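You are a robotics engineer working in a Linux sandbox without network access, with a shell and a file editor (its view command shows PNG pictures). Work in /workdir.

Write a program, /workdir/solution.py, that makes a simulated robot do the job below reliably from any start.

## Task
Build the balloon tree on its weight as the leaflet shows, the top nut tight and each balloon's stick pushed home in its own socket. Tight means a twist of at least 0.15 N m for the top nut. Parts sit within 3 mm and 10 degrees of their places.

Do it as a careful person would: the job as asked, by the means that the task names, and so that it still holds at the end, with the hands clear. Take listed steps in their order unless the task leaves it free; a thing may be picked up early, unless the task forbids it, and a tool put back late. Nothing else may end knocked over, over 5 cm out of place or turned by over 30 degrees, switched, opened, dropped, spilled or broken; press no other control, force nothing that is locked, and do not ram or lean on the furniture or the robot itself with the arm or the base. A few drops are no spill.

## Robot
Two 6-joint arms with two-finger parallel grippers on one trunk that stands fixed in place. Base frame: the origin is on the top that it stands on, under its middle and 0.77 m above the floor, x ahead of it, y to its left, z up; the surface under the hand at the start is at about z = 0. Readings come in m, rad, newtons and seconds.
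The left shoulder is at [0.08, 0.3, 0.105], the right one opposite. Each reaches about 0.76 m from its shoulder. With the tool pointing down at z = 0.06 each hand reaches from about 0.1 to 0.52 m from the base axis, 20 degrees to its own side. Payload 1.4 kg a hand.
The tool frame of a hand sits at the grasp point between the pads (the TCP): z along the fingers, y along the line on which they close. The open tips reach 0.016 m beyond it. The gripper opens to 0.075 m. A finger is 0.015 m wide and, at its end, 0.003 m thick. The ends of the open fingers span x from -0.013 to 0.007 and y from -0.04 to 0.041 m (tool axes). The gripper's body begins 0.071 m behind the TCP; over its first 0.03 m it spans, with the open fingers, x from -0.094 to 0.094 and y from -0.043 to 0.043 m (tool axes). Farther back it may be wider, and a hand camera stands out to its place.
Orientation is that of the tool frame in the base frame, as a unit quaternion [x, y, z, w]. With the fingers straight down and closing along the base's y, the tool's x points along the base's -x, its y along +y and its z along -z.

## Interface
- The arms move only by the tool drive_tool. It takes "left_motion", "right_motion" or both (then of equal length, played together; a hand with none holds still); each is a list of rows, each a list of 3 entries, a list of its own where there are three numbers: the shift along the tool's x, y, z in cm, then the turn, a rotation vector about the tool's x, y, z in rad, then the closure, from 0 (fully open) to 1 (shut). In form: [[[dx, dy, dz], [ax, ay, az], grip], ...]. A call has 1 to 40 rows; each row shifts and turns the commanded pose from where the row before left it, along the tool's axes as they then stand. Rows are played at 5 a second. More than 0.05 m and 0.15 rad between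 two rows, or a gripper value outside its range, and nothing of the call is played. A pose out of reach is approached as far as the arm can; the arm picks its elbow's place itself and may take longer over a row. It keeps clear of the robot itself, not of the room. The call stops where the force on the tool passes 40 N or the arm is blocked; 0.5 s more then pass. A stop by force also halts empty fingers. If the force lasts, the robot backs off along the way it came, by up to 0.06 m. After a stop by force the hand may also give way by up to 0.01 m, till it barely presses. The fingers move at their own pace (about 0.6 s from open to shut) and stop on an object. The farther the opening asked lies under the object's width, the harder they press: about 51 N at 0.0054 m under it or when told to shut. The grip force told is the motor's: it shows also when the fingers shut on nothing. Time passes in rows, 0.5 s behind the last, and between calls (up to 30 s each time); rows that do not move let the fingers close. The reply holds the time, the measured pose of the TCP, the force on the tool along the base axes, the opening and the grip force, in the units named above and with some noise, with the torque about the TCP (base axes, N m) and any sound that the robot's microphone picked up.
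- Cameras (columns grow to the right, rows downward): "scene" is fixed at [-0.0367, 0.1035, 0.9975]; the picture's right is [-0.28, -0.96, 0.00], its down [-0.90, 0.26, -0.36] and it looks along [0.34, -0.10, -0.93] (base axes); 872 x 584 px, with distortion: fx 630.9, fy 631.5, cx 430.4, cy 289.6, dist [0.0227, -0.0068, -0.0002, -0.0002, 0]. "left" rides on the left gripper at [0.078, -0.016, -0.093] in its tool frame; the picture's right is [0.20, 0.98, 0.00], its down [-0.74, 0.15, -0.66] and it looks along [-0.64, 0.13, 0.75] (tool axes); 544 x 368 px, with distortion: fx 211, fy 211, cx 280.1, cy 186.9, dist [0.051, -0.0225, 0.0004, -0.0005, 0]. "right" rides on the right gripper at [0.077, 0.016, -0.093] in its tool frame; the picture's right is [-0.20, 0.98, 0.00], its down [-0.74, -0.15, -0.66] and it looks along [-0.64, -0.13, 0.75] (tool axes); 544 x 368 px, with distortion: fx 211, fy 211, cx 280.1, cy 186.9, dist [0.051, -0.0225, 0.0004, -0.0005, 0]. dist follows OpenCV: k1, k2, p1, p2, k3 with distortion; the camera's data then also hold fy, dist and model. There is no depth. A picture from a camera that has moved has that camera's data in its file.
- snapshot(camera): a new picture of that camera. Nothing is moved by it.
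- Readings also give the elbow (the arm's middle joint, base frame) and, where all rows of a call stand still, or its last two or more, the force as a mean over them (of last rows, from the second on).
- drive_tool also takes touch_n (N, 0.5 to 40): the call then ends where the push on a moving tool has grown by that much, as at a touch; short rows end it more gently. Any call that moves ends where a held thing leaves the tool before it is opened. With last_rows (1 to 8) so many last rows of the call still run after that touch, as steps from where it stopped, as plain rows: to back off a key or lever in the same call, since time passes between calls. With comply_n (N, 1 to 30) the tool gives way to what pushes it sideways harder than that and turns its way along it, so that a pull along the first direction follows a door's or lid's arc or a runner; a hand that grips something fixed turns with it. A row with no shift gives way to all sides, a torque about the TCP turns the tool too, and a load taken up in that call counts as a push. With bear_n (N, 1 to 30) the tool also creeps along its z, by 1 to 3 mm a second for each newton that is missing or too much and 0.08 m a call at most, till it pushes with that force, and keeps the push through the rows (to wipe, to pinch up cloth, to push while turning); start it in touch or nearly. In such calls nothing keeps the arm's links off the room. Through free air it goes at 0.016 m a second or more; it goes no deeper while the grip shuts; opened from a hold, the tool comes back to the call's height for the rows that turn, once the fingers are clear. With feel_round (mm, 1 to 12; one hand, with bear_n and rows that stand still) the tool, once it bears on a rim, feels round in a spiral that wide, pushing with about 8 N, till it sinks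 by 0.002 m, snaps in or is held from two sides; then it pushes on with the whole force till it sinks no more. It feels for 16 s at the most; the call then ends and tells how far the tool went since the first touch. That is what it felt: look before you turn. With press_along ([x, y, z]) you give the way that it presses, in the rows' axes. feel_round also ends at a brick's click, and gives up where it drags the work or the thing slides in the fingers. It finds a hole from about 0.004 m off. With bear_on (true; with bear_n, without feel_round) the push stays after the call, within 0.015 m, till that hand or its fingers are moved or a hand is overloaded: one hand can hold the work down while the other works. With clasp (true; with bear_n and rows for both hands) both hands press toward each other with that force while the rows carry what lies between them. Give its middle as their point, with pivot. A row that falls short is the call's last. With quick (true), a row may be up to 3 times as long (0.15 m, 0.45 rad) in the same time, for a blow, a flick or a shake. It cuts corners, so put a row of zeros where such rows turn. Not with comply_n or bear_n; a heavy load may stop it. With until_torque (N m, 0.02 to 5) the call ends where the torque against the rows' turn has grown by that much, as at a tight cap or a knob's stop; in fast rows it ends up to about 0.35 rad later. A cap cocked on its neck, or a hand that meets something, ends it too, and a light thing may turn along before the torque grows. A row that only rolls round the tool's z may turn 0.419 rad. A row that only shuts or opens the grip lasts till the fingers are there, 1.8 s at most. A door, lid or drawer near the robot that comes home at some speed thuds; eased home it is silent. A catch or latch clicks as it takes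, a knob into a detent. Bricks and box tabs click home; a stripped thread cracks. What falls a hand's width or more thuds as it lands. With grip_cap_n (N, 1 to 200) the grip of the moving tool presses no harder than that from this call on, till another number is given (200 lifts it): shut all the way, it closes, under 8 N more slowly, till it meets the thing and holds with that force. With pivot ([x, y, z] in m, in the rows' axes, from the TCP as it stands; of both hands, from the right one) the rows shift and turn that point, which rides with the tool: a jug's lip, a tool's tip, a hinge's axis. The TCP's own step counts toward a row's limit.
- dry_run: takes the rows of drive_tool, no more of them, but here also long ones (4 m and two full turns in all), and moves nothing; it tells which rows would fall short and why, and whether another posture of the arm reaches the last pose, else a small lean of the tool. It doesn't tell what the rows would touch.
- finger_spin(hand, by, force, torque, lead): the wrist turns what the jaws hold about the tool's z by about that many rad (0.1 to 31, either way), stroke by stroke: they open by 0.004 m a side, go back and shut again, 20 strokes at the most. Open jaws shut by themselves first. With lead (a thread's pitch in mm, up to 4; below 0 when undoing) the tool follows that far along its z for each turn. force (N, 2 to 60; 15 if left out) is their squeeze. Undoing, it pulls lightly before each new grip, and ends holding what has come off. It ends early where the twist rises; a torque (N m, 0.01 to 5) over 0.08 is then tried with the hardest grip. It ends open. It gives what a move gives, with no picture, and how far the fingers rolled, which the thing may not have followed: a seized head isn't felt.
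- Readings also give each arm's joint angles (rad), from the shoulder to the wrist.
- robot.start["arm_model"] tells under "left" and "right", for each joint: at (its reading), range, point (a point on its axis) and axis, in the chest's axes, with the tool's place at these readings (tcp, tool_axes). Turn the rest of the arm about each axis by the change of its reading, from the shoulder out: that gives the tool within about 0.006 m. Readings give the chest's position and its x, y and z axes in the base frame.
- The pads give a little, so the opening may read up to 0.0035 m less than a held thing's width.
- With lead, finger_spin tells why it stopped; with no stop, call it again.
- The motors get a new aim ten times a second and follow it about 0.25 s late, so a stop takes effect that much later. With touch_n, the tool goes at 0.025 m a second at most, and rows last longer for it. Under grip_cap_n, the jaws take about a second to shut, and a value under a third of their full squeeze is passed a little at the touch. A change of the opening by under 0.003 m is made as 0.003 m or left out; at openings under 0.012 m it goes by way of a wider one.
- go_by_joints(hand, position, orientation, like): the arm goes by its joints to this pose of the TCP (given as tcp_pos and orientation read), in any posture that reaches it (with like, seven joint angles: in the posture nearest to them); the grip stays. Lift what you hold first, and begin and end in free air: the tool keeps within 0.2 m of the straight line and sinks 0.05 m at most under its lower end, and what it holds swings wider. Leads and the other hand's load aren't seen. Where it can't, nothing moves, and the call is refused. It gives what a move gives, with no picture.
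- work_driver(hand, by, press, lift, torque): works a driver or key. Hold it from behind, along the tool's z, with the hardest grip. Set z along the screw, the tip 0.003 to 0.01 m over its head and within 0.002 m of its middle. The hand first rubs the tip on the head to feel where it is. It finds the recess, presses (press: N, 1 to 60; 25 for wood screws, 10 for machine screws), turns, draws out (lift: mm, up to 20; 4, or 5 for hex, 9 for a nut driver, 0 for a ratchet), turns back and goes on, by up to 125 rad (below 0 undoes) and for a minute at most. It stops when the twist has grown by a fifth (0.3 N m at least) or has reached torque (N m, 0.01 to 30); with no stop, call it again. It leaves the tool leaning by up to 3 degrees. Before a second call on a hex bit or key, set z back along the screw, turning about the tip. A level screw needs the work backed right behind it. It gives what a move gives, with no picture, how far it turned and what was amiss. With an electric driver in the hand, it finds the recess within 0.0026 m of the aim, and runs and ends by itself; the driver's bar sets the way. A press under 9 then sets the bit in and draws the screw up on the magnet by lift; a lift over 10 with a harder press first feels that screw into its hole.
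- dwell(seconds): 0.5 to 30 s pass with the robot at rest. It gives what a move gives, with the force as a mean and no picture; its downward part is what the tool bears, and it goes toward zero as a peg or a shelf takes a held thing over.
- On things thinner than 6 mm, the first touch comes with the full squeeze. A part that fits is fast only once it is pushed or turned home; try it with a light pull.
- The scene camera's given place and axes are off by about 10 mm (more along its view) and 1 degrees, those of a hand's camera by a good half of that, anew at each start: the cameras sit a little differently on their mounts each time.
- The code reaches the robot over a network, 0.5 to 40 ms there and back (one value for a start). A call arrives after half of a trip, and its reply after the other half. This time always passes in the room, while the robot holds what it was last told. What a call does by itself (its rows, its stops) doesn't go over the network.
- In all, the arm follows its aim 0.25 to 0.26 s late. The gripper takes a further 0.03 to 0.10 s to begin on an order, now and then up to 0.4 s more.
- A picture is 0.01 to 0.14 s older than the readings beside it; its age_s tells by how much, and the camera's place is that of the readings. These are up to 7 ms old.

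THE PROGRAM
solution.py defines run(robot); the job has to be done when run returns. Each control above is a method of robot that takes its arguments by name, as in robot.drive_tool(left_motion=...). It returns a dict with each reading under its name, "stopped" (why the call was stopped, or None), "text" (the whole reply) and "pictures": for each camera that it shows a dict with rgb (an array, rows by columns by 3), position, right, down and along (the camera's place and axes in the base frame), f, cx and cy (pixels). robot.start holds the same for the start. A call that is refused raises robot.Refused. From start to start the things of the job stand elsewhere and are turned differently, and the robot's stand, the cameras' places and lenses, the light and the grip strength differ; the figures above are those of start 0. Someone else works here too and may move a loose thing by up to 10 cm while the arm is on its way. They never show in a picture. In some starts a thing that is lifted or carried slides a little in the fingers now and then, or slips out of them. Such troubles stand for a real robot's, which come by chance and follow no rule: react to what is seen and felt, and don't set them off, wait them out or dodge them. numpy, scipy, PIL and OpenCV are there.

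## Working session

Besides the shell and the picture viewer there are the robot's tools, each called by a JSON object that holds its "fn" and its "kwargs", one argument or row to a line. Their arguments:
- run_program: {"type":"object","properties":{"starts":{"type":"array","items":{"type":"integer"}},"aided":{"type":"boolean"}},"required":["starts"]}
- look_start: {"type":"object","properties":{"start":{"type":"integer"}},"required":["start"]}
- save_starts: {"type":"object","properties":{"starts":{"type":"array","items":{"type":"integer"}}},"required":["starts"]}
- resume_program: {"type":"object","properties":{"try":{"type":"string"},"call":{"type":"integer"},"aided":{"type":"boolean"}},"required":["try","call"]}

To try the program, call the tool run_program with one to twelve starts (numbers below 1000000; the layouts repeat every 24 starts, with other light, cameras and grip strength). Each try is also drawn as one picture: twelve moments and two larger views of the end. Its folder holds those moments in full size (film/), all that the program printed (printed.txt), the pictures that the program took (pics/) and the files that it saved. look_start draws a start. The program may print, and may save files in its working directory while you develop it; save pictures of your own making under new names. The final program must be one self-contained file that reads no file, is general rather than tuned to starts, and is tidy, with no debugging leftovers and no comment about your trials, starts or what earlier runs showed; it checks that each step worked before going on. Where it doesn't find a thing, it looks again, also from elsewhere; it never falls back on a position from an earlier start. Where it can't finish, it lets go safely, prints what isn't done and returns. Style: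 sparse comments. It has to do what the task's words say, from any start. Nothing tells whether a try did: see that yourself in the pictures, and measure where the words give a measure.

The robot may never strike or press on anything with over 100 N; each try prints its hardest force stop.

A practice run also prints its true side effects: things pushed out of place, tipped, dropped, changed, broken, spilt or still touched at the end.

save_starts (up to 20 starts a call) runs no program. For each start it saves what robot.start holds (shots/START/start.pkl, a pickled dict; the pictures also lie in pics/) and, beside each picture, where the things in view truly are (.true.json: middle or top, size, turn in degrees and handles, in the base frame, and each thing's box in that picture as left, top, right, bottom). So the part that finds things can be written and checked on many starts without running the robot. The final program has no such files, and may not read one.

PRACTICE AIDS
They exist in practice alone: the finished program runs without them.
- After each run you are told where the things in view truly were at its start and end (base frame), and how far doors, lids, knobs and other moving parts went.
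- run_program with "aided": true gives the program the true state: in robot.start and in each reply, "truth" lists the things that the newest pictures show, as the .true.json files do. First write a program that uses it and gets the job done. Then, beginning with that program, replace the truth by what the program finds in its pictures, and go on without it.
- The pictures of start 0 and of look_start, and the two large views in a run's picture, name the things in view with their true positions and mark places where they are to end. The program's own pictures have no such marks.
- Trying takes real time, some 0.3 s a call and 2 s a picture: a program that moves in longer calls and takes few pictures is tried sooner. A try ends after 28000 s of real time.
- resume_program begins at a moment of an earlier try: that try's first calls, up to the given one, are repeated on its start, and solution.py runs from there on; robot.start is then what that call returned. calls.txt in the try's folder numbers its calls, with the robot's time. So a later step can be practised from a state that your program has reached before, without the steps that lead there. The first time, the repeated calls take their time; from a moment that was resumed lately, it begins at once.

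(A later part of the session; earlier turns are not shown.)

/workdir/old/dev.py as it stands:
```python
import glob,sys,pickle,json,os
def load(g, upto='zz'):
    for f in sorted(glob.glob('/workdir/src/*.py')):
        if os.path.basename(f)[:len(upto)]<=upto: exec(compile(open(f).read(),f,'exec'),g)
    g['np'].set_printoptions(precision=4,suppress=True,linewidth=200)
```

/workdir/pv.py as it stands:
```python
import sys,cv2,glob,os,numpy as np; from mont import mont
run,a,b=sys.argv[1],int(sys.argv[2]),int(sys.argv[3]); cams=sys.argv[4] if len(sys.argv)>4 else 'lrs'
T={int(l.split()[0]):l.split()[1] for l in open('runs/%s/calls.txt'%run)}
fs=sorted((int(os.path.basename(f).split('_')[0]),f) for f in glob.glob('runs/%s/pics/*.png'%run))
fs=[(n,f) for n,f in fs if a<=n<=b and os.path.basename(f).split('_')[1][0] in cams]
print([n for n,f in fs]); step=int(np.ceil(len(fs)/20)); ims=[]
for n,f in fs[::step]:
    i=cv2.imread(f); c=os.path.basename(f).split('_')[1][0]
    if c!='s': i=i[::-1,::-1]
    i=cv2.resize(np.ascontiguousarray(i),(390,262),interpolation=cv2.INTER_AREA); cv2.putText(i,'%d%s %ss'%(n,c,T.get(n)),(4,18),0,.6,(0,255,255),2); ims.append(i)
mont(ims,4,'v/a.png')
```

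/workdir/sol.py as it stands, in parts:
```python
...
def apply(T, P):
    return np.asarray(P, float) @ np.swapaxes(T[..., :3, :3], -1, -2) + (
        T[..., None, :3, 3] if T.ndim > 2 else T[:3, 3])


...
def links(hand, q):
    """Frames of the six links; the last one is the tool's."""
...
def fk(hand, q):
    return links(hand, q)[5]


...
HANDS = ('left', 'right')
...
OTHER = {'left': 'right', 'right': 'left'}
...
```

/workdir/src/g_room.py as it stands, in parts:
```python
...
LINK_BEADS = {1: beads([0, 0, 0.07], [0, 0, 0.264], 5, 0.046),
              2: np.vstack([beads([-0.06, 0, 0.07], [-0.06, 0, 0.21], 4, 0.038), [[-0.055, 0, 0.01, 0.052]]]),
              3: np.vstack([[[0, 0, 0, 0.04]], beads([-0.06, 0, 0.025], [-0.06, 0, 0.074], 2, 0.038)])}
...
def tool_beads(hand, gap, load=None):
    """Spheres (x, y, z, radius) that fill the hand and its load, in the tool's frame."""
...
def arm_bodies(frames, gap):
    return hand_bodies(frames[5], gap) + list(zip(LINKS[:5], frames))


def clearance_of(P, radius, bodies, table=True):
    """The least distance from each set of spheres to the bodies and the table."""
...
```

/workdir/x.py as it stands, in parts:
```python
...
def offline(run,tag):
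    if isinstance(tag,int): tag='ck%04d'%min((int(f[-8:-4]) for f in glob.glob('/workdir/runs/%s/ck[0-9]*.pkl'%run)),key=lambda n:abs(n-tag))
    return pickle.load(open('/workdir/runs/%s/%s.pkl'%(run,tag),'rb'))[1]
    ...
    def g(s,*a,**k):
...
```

View /workdir/v/a.png

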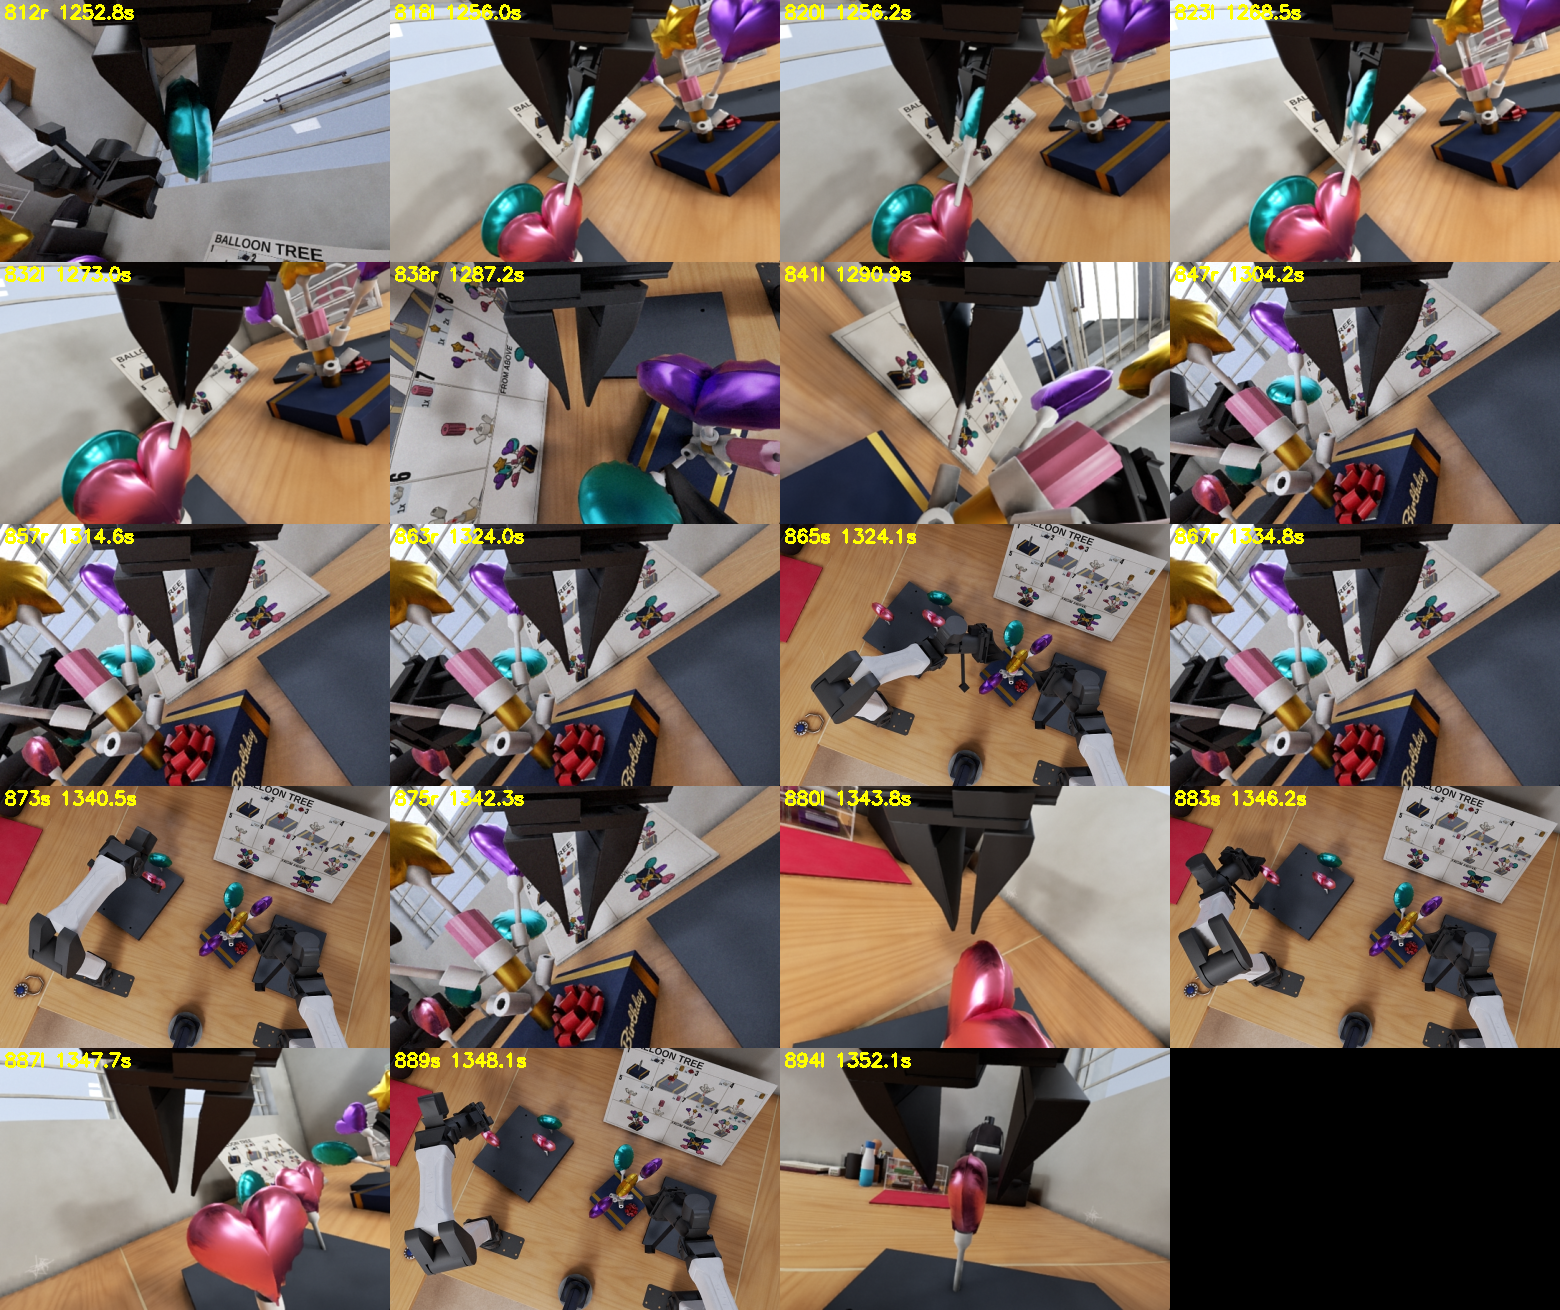

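```bash
cd /workdir && python pv.py 045_start204 894 965 ls; sed -n 845,900p runs/045_start204/calls.txt | awk '{printf "%s:%s:%s ",$1,$2,substr($4,1,2)}'
```

```text
[894, 904, 906, 909, 910, 918, 924, 925, 927, 932, 933, 935, 940, 941, 943, 946, 948, 949, 951, 953, 954, 955, 958, 960]
845:1303.0:dr 846:1303.0:sn 847:1304.2:dr 848:1304.2:sn 849:1305.4:dr 850:1306.1:dr 851:1306.8:dr 852:1309.7:dr 853:1310.4:dr 854:1311.1:dr 855:1311.8:dr 856:1313.3:dr 857:1314.6:dr 858:1314.6:sn 859:1322.3:dr 860:1322.3:sn 861:1323.3:go 862:1324.0:go 863:1324.0:sn 864:1324.0:sn 865:1324.1:sn 866:1332.6:dr 867:1334.8:dr 868:1335.5:dr 869:1336.4:dr 870:1337.1:go 871:1338.8:dr 872:1338.8:sn 873:1340.5:dr 874:1341.4:dr 875:1342.3:dr 876:1343.0:go 877:1343.7:go 878:1343.7:sn 879:1343.8:sn 880:1343.8:sn 881:1344.1:sn 882:1345.3:dr 883:1346.2:dr 884:1347.0:go 885:1347.7:go 886:1347.7:sn 887:1347.7:sn 888:1347.7:sn 889:1348.1:sn 890:1349.3:dr 891:1350.6:dr 892:1351.3:go 893:1352.1:go 894:1352.1:sn 895:1352.1:sn 896:1352.1:sn 897:1352.5:sn 898:1353.7:dr 899:1361.5:dr 900:1361.5:sn 
```

View /workdir/v/a.png

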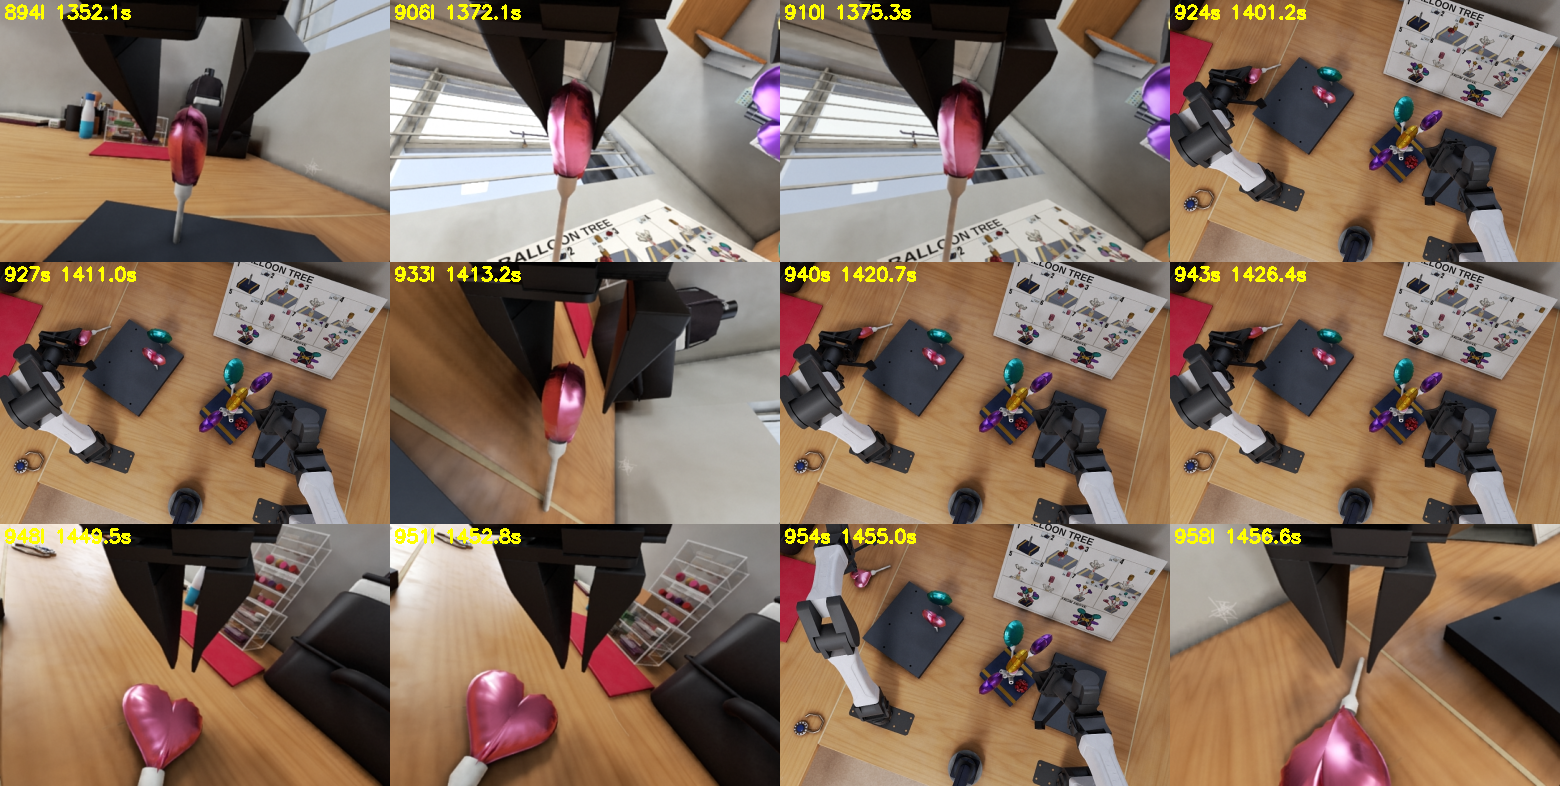

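```bash
cd /workdir && python pv.py 045_start204 625 760 ls
```

```text
[629, 637, 643, 645, 649, 651, 661, 668, 672, 690, 696, 698, 716, 718, 727, 736, 742, 744, 745, 746, 750, 752, 753, 754, 757, 760]
```

View /workdir/v/a.png

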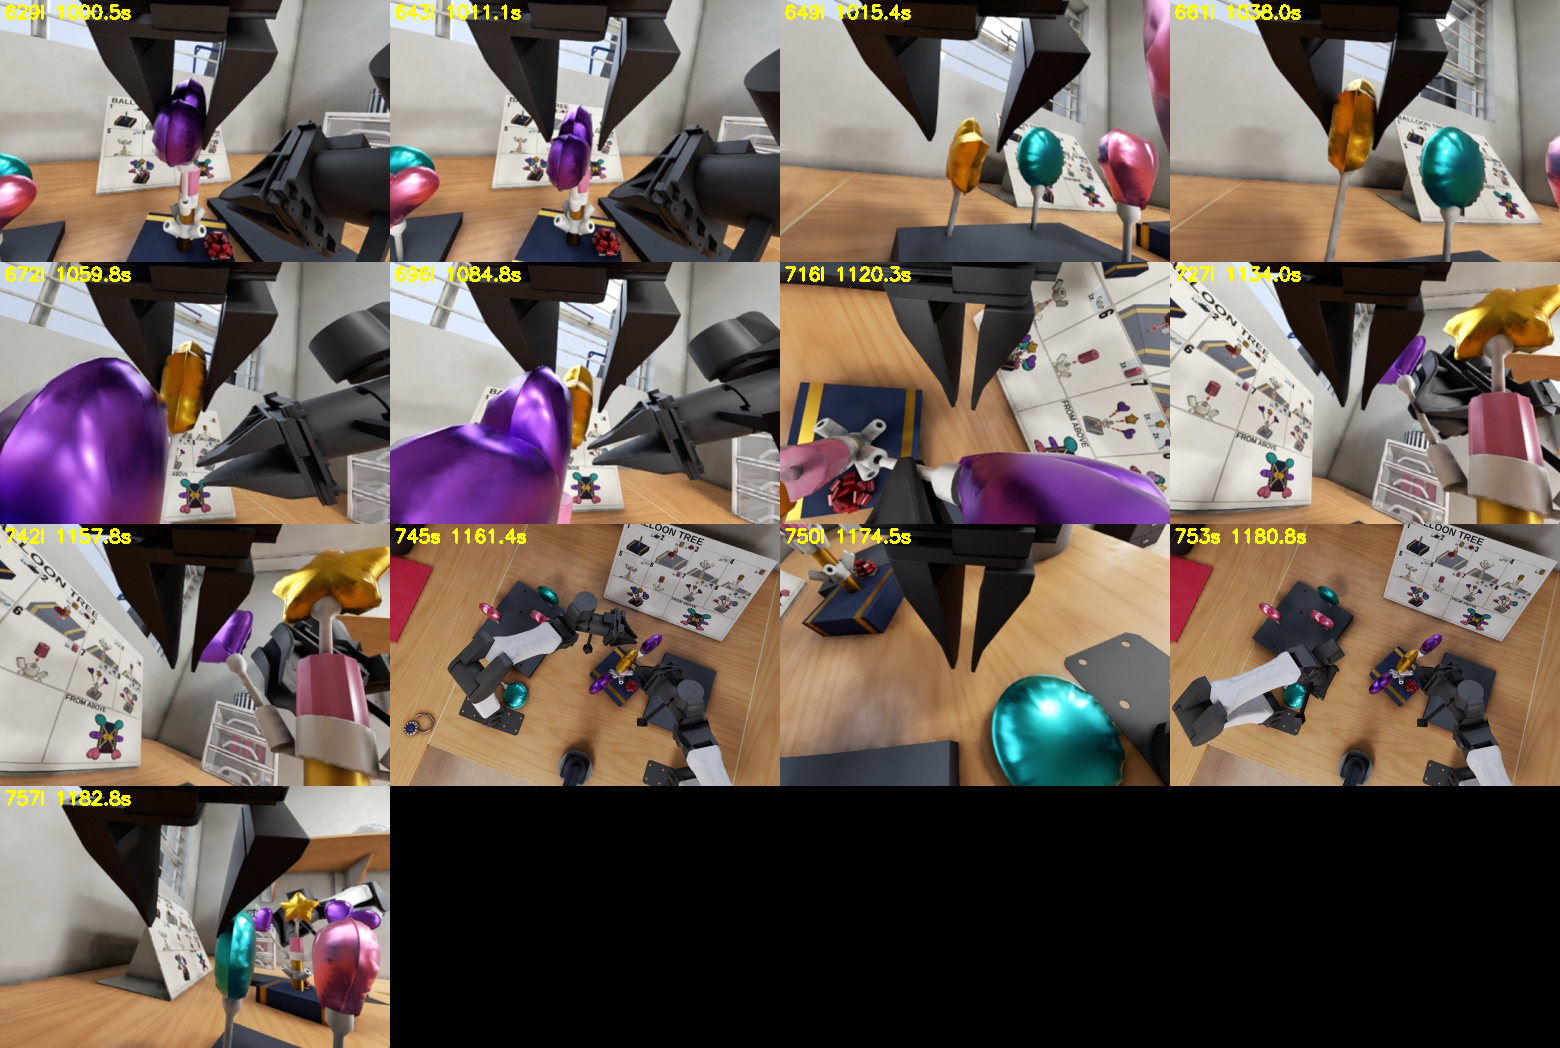

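```bash
cd /workdir && python pv.py 045_start204 480 746 s; cp v/a.png v/b.png; python pv.py 045_start204 644 672 l
```

```text
[585, 590, 591, 645, 698, 744, 745]
[649, 651, 661, 668, 672]
```

View /workdir/v/b.png

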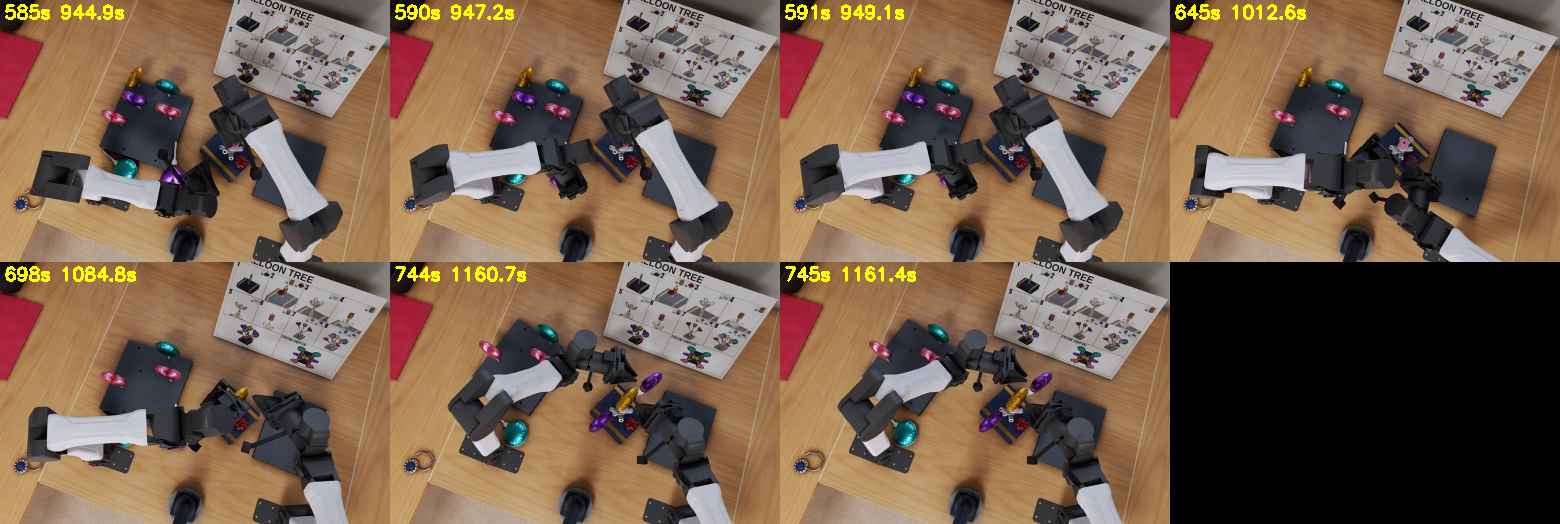

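```bash
cd /workdir && python pv.py 045_start204 697 718 lrs; sed -n 652,676p runs/045_start204/calls.txt | awk '{printf "%s:%s:%s ",$1,$2,substr($4,1,2)}'
```

```text
[697, 698, 703, 705, 711, 716, 718]
652:1017.4:sn 653:1017.4:sn 654:1017.6:sn 655:1023.5:dr 656:1024.5:dr 657:1033.2:dr 658:1036.7:dr 659:1036.7:sn 660:1038.0:dr 661:1038.0:sn 662:1039.2:dr 663:1039.9:dr 664:1040.8:dr 665:1042.7:dr 666:1043.4:dr 667:1043.5:sn 668:1052.3:dr 669:1054.0:dr 670:1055.4:dr 671:1059.8:dr 672:1059.8:sn 673:1065.9:dr 674:1065.9:sn 675:1066.0:sn 676:1069.5:dr 
```

View /workdir/v/a.png

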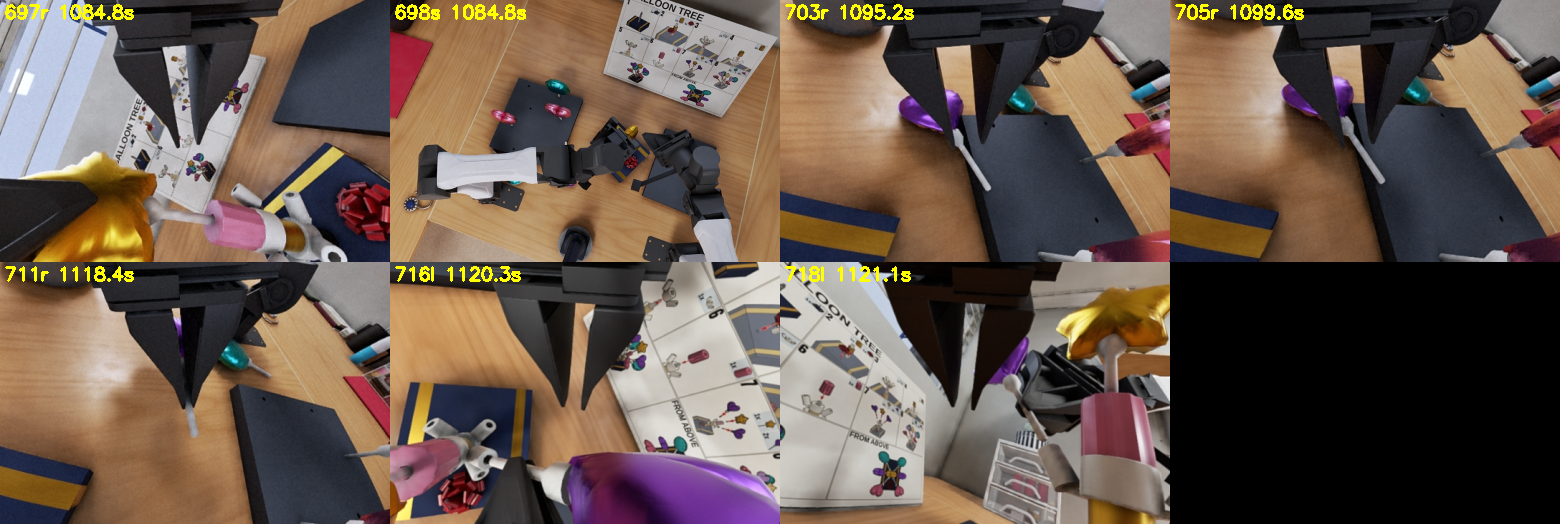

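```bash
cd /workdir && cat > solution.py <<'E'
def run(robot):
    print(robot.start['text'][:1500])
E
```

```text
(no output)
```

{"fn": "resume_program", "kwargs": {
  "try": "045_start207",
  "call": 76,
  "aided": true
}}

```text
start 207: the program ran to its end; ended at 160 s after 0 calls; force stops 0; side effects: none; picture: runs/046_start207/film.png
truly, at the start (base frame, m): balloon weight middle [0.317, -0.02, 0.064], turned -1.0 degrees; pegged bow middle [0.24, -0.28, 0.025], turned -93.0 degrees; spacer sleeve middle [0.346, -0.29, 0.03], turned -82.0 degrees; four-socket hub middle [0.393, -0.205, 0.032], turned -93.0 degrees; spacer sleeve middle [0.411, -0.051, 0.012], turned -173.0 degrees; two-socket hub middle [0.316, -0.221, 0.031], turned -126.0 degrees; pink heart balloon middle [0.272, 0.318, 0.073], turned -91.0 degrees; pink heart balloon middle [0.344, 0.176, 0.073], turned -90.0 degrees; teal round balloon middle [0.199, 0.283, 0.076], turned -90.0 degrees; teal round balloon middle [0.416, 0.21, 0.076], turned -88.0 degrees; purple heart balloon middle [0.13, 0.048, 0.02], turned -56.0 degrees; purple heart balloon middle [0.344, 0.284, 0.073], turned -90.0 degrees; gold star balloon middle [0.365, 0.316, 0.034], turned 53.0 degrees; top nut middle [0.327, -0.341, 0.013], turned -109.0 degrees; hub board middle [0.317, -0.239, 0.009], turned -93.0 degrees; balloon block middle [0.31, 0.246, 0.011], turned -90.0 degrees
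truly, at the end (base frame, m): balloon weight middle [0.285, -0.021, 0.064], turned 1.0 degrees; pegged bow middle [0.24, -0.28, 0.025], turned -93.0 degrees; spacer sleeve middle [0.346, -0.29, 0.03], turned -82.0 degrees; four-socket hub middle [0.393, -0.205, 0.032], turned -93.0 degrees; spacer sleeve middle [0.411, -0.051, 0.012], turned -173.0 degrees; two-socket hub middle [0.316, -0.221, 0.031], turned -126.0 degrees; pink heart balloon middle [0.272, 0.318, 0.073], turned -91.0 degrees; pink heart balloon middle [0.344, 0.176, 0.073], turned -90.0 degrees; teal round balloon middle [0.199, 0.283, 0.076], turned -90.0 degrees; teal round balloon middle [0.416, 0.21, 0.076], turned -88.0 degrees; purple heart balloon middle [0.13, 0.048, 0.02], turned -56.0 degrees; purple heart balloon middle [0.344, 0.284, 0.073], turned -90.0 degrees; gold star balloon middle [0.365, 0.316, 0.034], turned 53.0 degrees; top nut middle [0.327, -0.341, 0.013], turned -109.0 degrees; balloon tree leaflet middle [0.615, -0.139, 0.133], turned -73.0 degrees; hub board middle [0.317, -0.239, 0.009], turned -93.0 degrees
t: 160.3
left_tcp_pos: [0.2428, -0.027, 0.1258]
left_orientation: [-0.022, 0.948, -0.018, 0.318]
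left_ft_force: [0.7, -1.1, -1.1]
left_wrist_torque: [-0.04, 0.04, -0.08]
left_finger_gap: 0.0258
left_grip_force: 0.0
left_joint angles: [1.22, 0.19, 0.0, 1.653, 1.023, 2.166, 1.182]
left_elbow: [0.0841, 0.234, 0.364]
right_tcp_pos: [0.4707, -0.0722, 0.0768]
right_orientation: [0.482, 0.848, -0.063, 0.209]
right_ft_force: [-10.5, -7.5, -3.5]
right_wrist_torque: [0.12, 0.01, 0.05]
right_finger_gap: 0.0134
right_grip_force: 0.1
right_joint angles: [0.569, 0.723, 0.0, 1.025, 1.304, 2.004, 1.583]
right_elbow: [0.2241, -0.195, 0.3029]
right hand out of reach, approached as far as the arm can: row 28 (row 28: the arm would meet the other arm; short by 0.004 m and 0.017 rad)
right joints allow a turn about the tool's z of: [0.349, 0.0]
chest position: [-0.0, -0.0002, 0.1049]
chest axes: [[1.0, 0.0, 0.0], [0.0, 1.0, 0.0], [0.0, 0.0, 1.0]]
```

{"fn": "resume_program", "kwargs": {
  "try": "045_start204",
  "call": 363,
  "aided": true
}}

```text
start 204: the program ran to its end; ended at 559 s after 0 calls; force stops 0; side effects: none; picture: runs/047_start204/film.png
truly, at the start (base frame, m): balloon weight middle [0.311, -0.032, 0.064], turned -1.0 degrees; pegged bow middle [0.233, -0.28, 0.025], turned -93.0 degrees; spacer sleeve middle [0.346, -0.281, 0.03], turned 26.0 degrees; four-socket hub middle [0.387, -0.205, 0.032], turned -93.0 degrees; spacer sleeve middle [0.427, -0.021, 0.012], turned -157.0 degrees; two-socket hub middle [0.301, -0.201, 0.031], turned -93.0 degrees; pink heart balloon middle [0.272, 0.316, 0.073], turned -91.0 degrees; pink heart balloon middle [0.343, 0.172, 0.073], turned -90.0 degrees; teal round balloon middle [0.152, 0.281, 0.012], turned -21.0 degrees; teal round balloon middle [0.416, 0.204, 0.076], turned -89.0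 degrees; purple heart balloon middle [0.212, 0.112, 0.021], turned -74.0 degrees; purple heart balloon middle [0.344, 0.281, 0.073], turned -90.0 degrees; gold star balloon middle [0.417, 0.313, 0.07], turned -10.0 degrees; top nut middle [0.258, -0.213, 0.031], turned -67.0 degrees; hub board middle [0.311, -0.239, 0.009], turned -93.0 degrees; balloon block middle [0.31, 0.243, 0.011], turned -90.0 degrees
truly, at the end (base frame, m): balloon weight middle [0.304, -0.04, 0.064], turned -27.0 degrees; pegged bow middle [0.282, -0.083, 0.042], turned 166.0 degrees; four-socket hub middle [0.305, -0.04, 0.072], turned -117.0 degrees; spacer sleeve middle [0.304, -0.041, 0.087], turned -69.0 degrees; two-socket hub middle [0.304, -0.04, 0.111], turned -27.0 degrees; pink heart balloon middle [0.272, 0.316, 0.073], turned -91.0 degrees; pink heart balloon middle [0.343, 0.172, 0.073], turned -90.0 degrees; teal round balloon middle [0.152, 0.281, 0.012], turned -21.0 degrees; teal round balloon middle [0.416, 0.204, 0.076], turned -89.0 degrees; purple heart balloon middle [0.212, 0.112, 0.021], turned -74.0 degrees; purple heart balloon middle [0.344, 0.281, 0.073], turned -90.0 degrees; gold star balloon middle [0.417, 0.313, 0.07], turned -10.0 degrees; top nut middle [0.256, -0.214, 0.031], turned -159.0 degrees; hub board middle [0.311, -0.238, 0.009], turned -93.0 degrees; balloon tree leaflet middle [0.636, -0.12, 0.133], turned -93.0 degrees; balloon block middle [0.31, 0.243, 0.011], turned -90.0 degrees
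t: 559.2
left_tcp_pos: [0.3943, -0.0539, 0.1367]
left_orientation: [0.713, 0.441, -0.474, 0.269]
left_ft_force: [-8.2, 2.4, -2.3]
left_wrist_torque: [0.11, -0.03, 0.04]
left_finger_gap: 0.0138
left_grip_force: 0.0
left_joint angles: [0.534, 0.799, 0.0, 0.897, 1.372, 0.419, -1.452]
left_elbow: [0.2401, 0.1928, 0.289]
right_tcp_pos: [0.2893, -0.0316, 0.1486]
right_orientation: [0.964, -0.254, 0.085, -0.001]
right_ft_force: [-1.6, -5.6, -3.3]
right_wrist_torque: [0.02, -0.04, 0.04]
right_finger_gap: 0.0356
right_grip_force: 0.1
right_joint angles: [1.066, 0.246, 0.0, 1.492, 1.36, 1.737, -1.566]
right_elbow: [0.1009, -0.226, 0.3612]
right hand out of reach, approached as far as the arm can: row 2 (row 2: the arm would meet the other arm; short by 0.01 m and 0.0 rad)
right joints allow a turn about the tool's z of: [0.0, -0.349]
chest position: [-0.0003, 0.0, 0.1048]
chest axes: [[1.0, 0.0, 0.0], [0.0, 1.0, 0.0], [0.0, 0.0, 1.0]]
```

```bash
cd /workdir && cp final_v1.py solution.py
```

```text
(no output)
```

```bash
cd /workdir && export OMP_NUM_THREADS=1 OPENBLAS_NUM_THREADS=1 && cat > t115.py <<'E'
from x import *
job=offline('044_start109',100)
w=job.world
for h in HANDS:
    w.foot[h]=links(h,np.zeros(6))[0]
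for name,L,R,gl,gr in (('207',[1.22,0.19,1.653,1.023,2.166,1.182],[0.569,0.723,1.025,1.304,2.004,1.583],.026,.013),('204',[0.534,0.799,0.897,1.372,0.419,-1.452],[1.066,0.246,1.492,1.36,1.737,-1.566],.014,.036)):
    q={'left':np.array(L),'right':np.array(R)}; g={'left':gl,'right':gr}
    print(name,{h:fk(h,q[h])[:3,3] for h in HANDS})
    for h in HANDS:
        o=OTHER[h]; fr=links(h,q[h]); fo=links(o,q[o])
        groups={'hand':np.c_[apply(fr[5],tool_beads(h,g[h])[:-5,:3]),tool_beads(h,g[h])[:-5,3]],'cam':np.c_[apply(fr[5],tool_beads(h,g[h])[-5:,:3]),tool_beads(h,g[h])[-5:,3]],**{'L%d'%k:np.c_[apply(fr[k],b[:,:3]),b[:,3]] for k,b in LINK_BEADS.items()}}
        B=arm_bodies(fo,g[o]); names=['f','f','palm','L5','L0','L1','L2','L3','L4']
        for k,b in groups.items():
            d={n:clearance_of(b[:,:3],b[:,3],[body],False) for n,body in zip(names,B)}
            print('  ',h,k,{n:round(float(v)*1e3) for n,v in d.items() if v<.05})
E
python t115.py; grep -l "would meet" runs/04[0-4]_*/log.txt | wc -l; grep -h "would meet" runs/04[0-4]_*/log.txt | cut -c1-220 | head -20; grep -h '!!' runs/04[124]_*/log.txt | sed 's/#.*//; s/^ *//' | sort | uniq -c | sort -rn
```

```text
207 {'left': array([ 0.243 , -0.0268,  0.126 ]), 'right': array([ 0.471 , -0.0726,  0.0764])}
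   left hand {'L2': 33}
   left cam {}
   left L1 {}
   left L2 {}
   left L3 {'L1': 29, 'L2': 29}
   right hand {}
   right cam {}
   right L1 {}
   right L2 {}
   right L3 {}
204 {'left': array([ 0.3945, -0.0536,  0.1366]), 'right': array([ 0.2893, -0.0317,  0.1489])}
   left hand {'f': 38, 'palm': 35, 'L5': 24}
   left cam {}
   left L1 {}
   left L2 {}
   left L3 {}
   right hand {}
   right cam {'f': 42, 'palm': 42}
   right L1 {}
   right L2 {}
   right L3 {'L2': 32}
10
      #516 drive_tool: None | left hand out of reach, approached as far as the arm can: row 2 (row 2: the arm would meet the robot's body; short by 0.004 m and 0.0 rad)
      #519 drive_tool: None | left hand out of reach, approached as far as the arm can: row 1 (row 1: the arm would meet the robot's body; short by 0.009 m and 0.017 rad)
      #521 drive_tool: None | left hand out of reach, approached as far as the arm can: row 1 (row 1: the arm would meet the robot's body; short by 0.032 m and 0.017 rad)
      #523 drive_tool: None | left hand out of reach, approached as far as the arm can: row 1 (row 1: the arm would meet the robot's body; short by 0.031 m and 0.017 rad)
      #375 drive_tool: None | left hand out of reach, approached as far as the arm can: row 1 (row 1: the arm would meet the robot's body; short by 0.007 m and 0.017 rad)
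      #377 drive_tool: None | left hand out of reach, approached as far as the arm can: row 1 (row 1: the arm would meet the robot's body; short by 0.014 m and 0.017 rad)
      #379 drive_tool: None | left hand out of reach, approached as far as the arm can: row 1 (row 1: the arm would meet the robot's body; short by 0.016 m and 0.035 rad)
    #204 drive_tool: None | left hand out of reach, approached as far as the arm can: row 6 (row 6: the arm would meet the robot's body; short by 0.006 m and 0.105 rad)
      #520 drive_tool: None | left hand out of reach, approached as far as the arm can: row 20 (row 20: the arm would meet the other arm; short by 0.0 m and 0.122 rad)
      #527 drive_tool: None | left hand out of reach, approached as far as the arm can: row 19 (row 19: the arm would meet the other arm; short by 0.0 m and 0.122 rad)
      #534 drive_tool: None | left hand out of reach, approached as far as the arm can: row 19 (row 19: the arm would meet the other arm; short by 0.0 m and 0.122 rad)
      #541 drive_tool: None | left hand out of reach, approached as far as the arm can: row 19 (row 19: the arm would meet the other arm; short by 0.0 m and 0.122 rad)
      #548 drive_tool: None | left hand out of reach, approached as far as the arm can: row 19 (row 19: the arm would meet the other arm; short by 0.0 m and 0.105 rad)
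      #555 drive_tool: None | left hand out of reach, approached as far as the arm can: row 19 (row 19: the arm would meet the other arm; short by 0.0 m and 0.122 rad)
      #562 drive_tool: None | left hand out of reach, approached as far as the arm can: row 19 (row 19: the arm would meet the other arm; short by 0.0 m and 0.122 rad)
      #569 drive_tool: None | left hand out of reach, approached as far as the arm can: row 19 (row 19: the arm would meet the other arm; short by 0.0 m and 0.122 rad)
      #578 drive_tool: None | left hand out of reach, approached as far as the arm can: row 5 (row 5: the arm would meet the other arm; short by 0.0 m and 0.087 rad)
      #582 drive_tool: None | left hand out of reach, approached as far as the arm can: row 5 (row 5: the arm would meet the other arm; short by 0.0 m and 0.105 rad)
    #584 drive_tool: None | left hand out of reach, approached as far as the arm can: row 2 (row 2: the arm would meet the other arm; short by 0.001 m and 0.122 rad)
    #586 drive_tool: None | left hand out of reach, approached as far as the arm can: row 2 (row 2: the arm would meet the other arm; short by 0.001 m and 0.122 rad)
      7 !! the left arm was held up (in put) 
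      6 !! the right arm was held up (in put) 
      3 !! the right arm was held up (in hand_over) 
      3 !! the fingers did not shut on the teal (in grip) 
      3 !! the fingers did not shut on the purple (in grip) 
      3 !! the fingers did not shut on the nut (in screw_nut) 
      3 !! the bow does not go in (in put) 
      2 !! the sleeve is not where it was (in grip) 
      2 !! the nut is not tight (in screw_nut) 
      2 !! the left arm was held up (in hand_over) 
      1 !! the sleeve is not where it was (in examine) 
      1 !! the right pink heart does not go in (in put) 
      1 !! the right arm cannot reach there (in grip) 
      1 !! the purple is not where it was (in grip) 
      1 !! the purple has slid in the fingers (in put) 
      1 !! the left arm was held up (in set_down) 
      1 !! the left arm was held up (in examine) 
      1 !! the hub4 is not where it was (in grip) 
      1 !! the hub2 is not where it was (in examine) 
      1 !! the fingers did not shut on the sleeve (in grip) 
```

```bash
cd /workdir && python pv.py 045_start204 895 922 lrs
```

```text
[904, 906, 909, 910, 911, 918]
```

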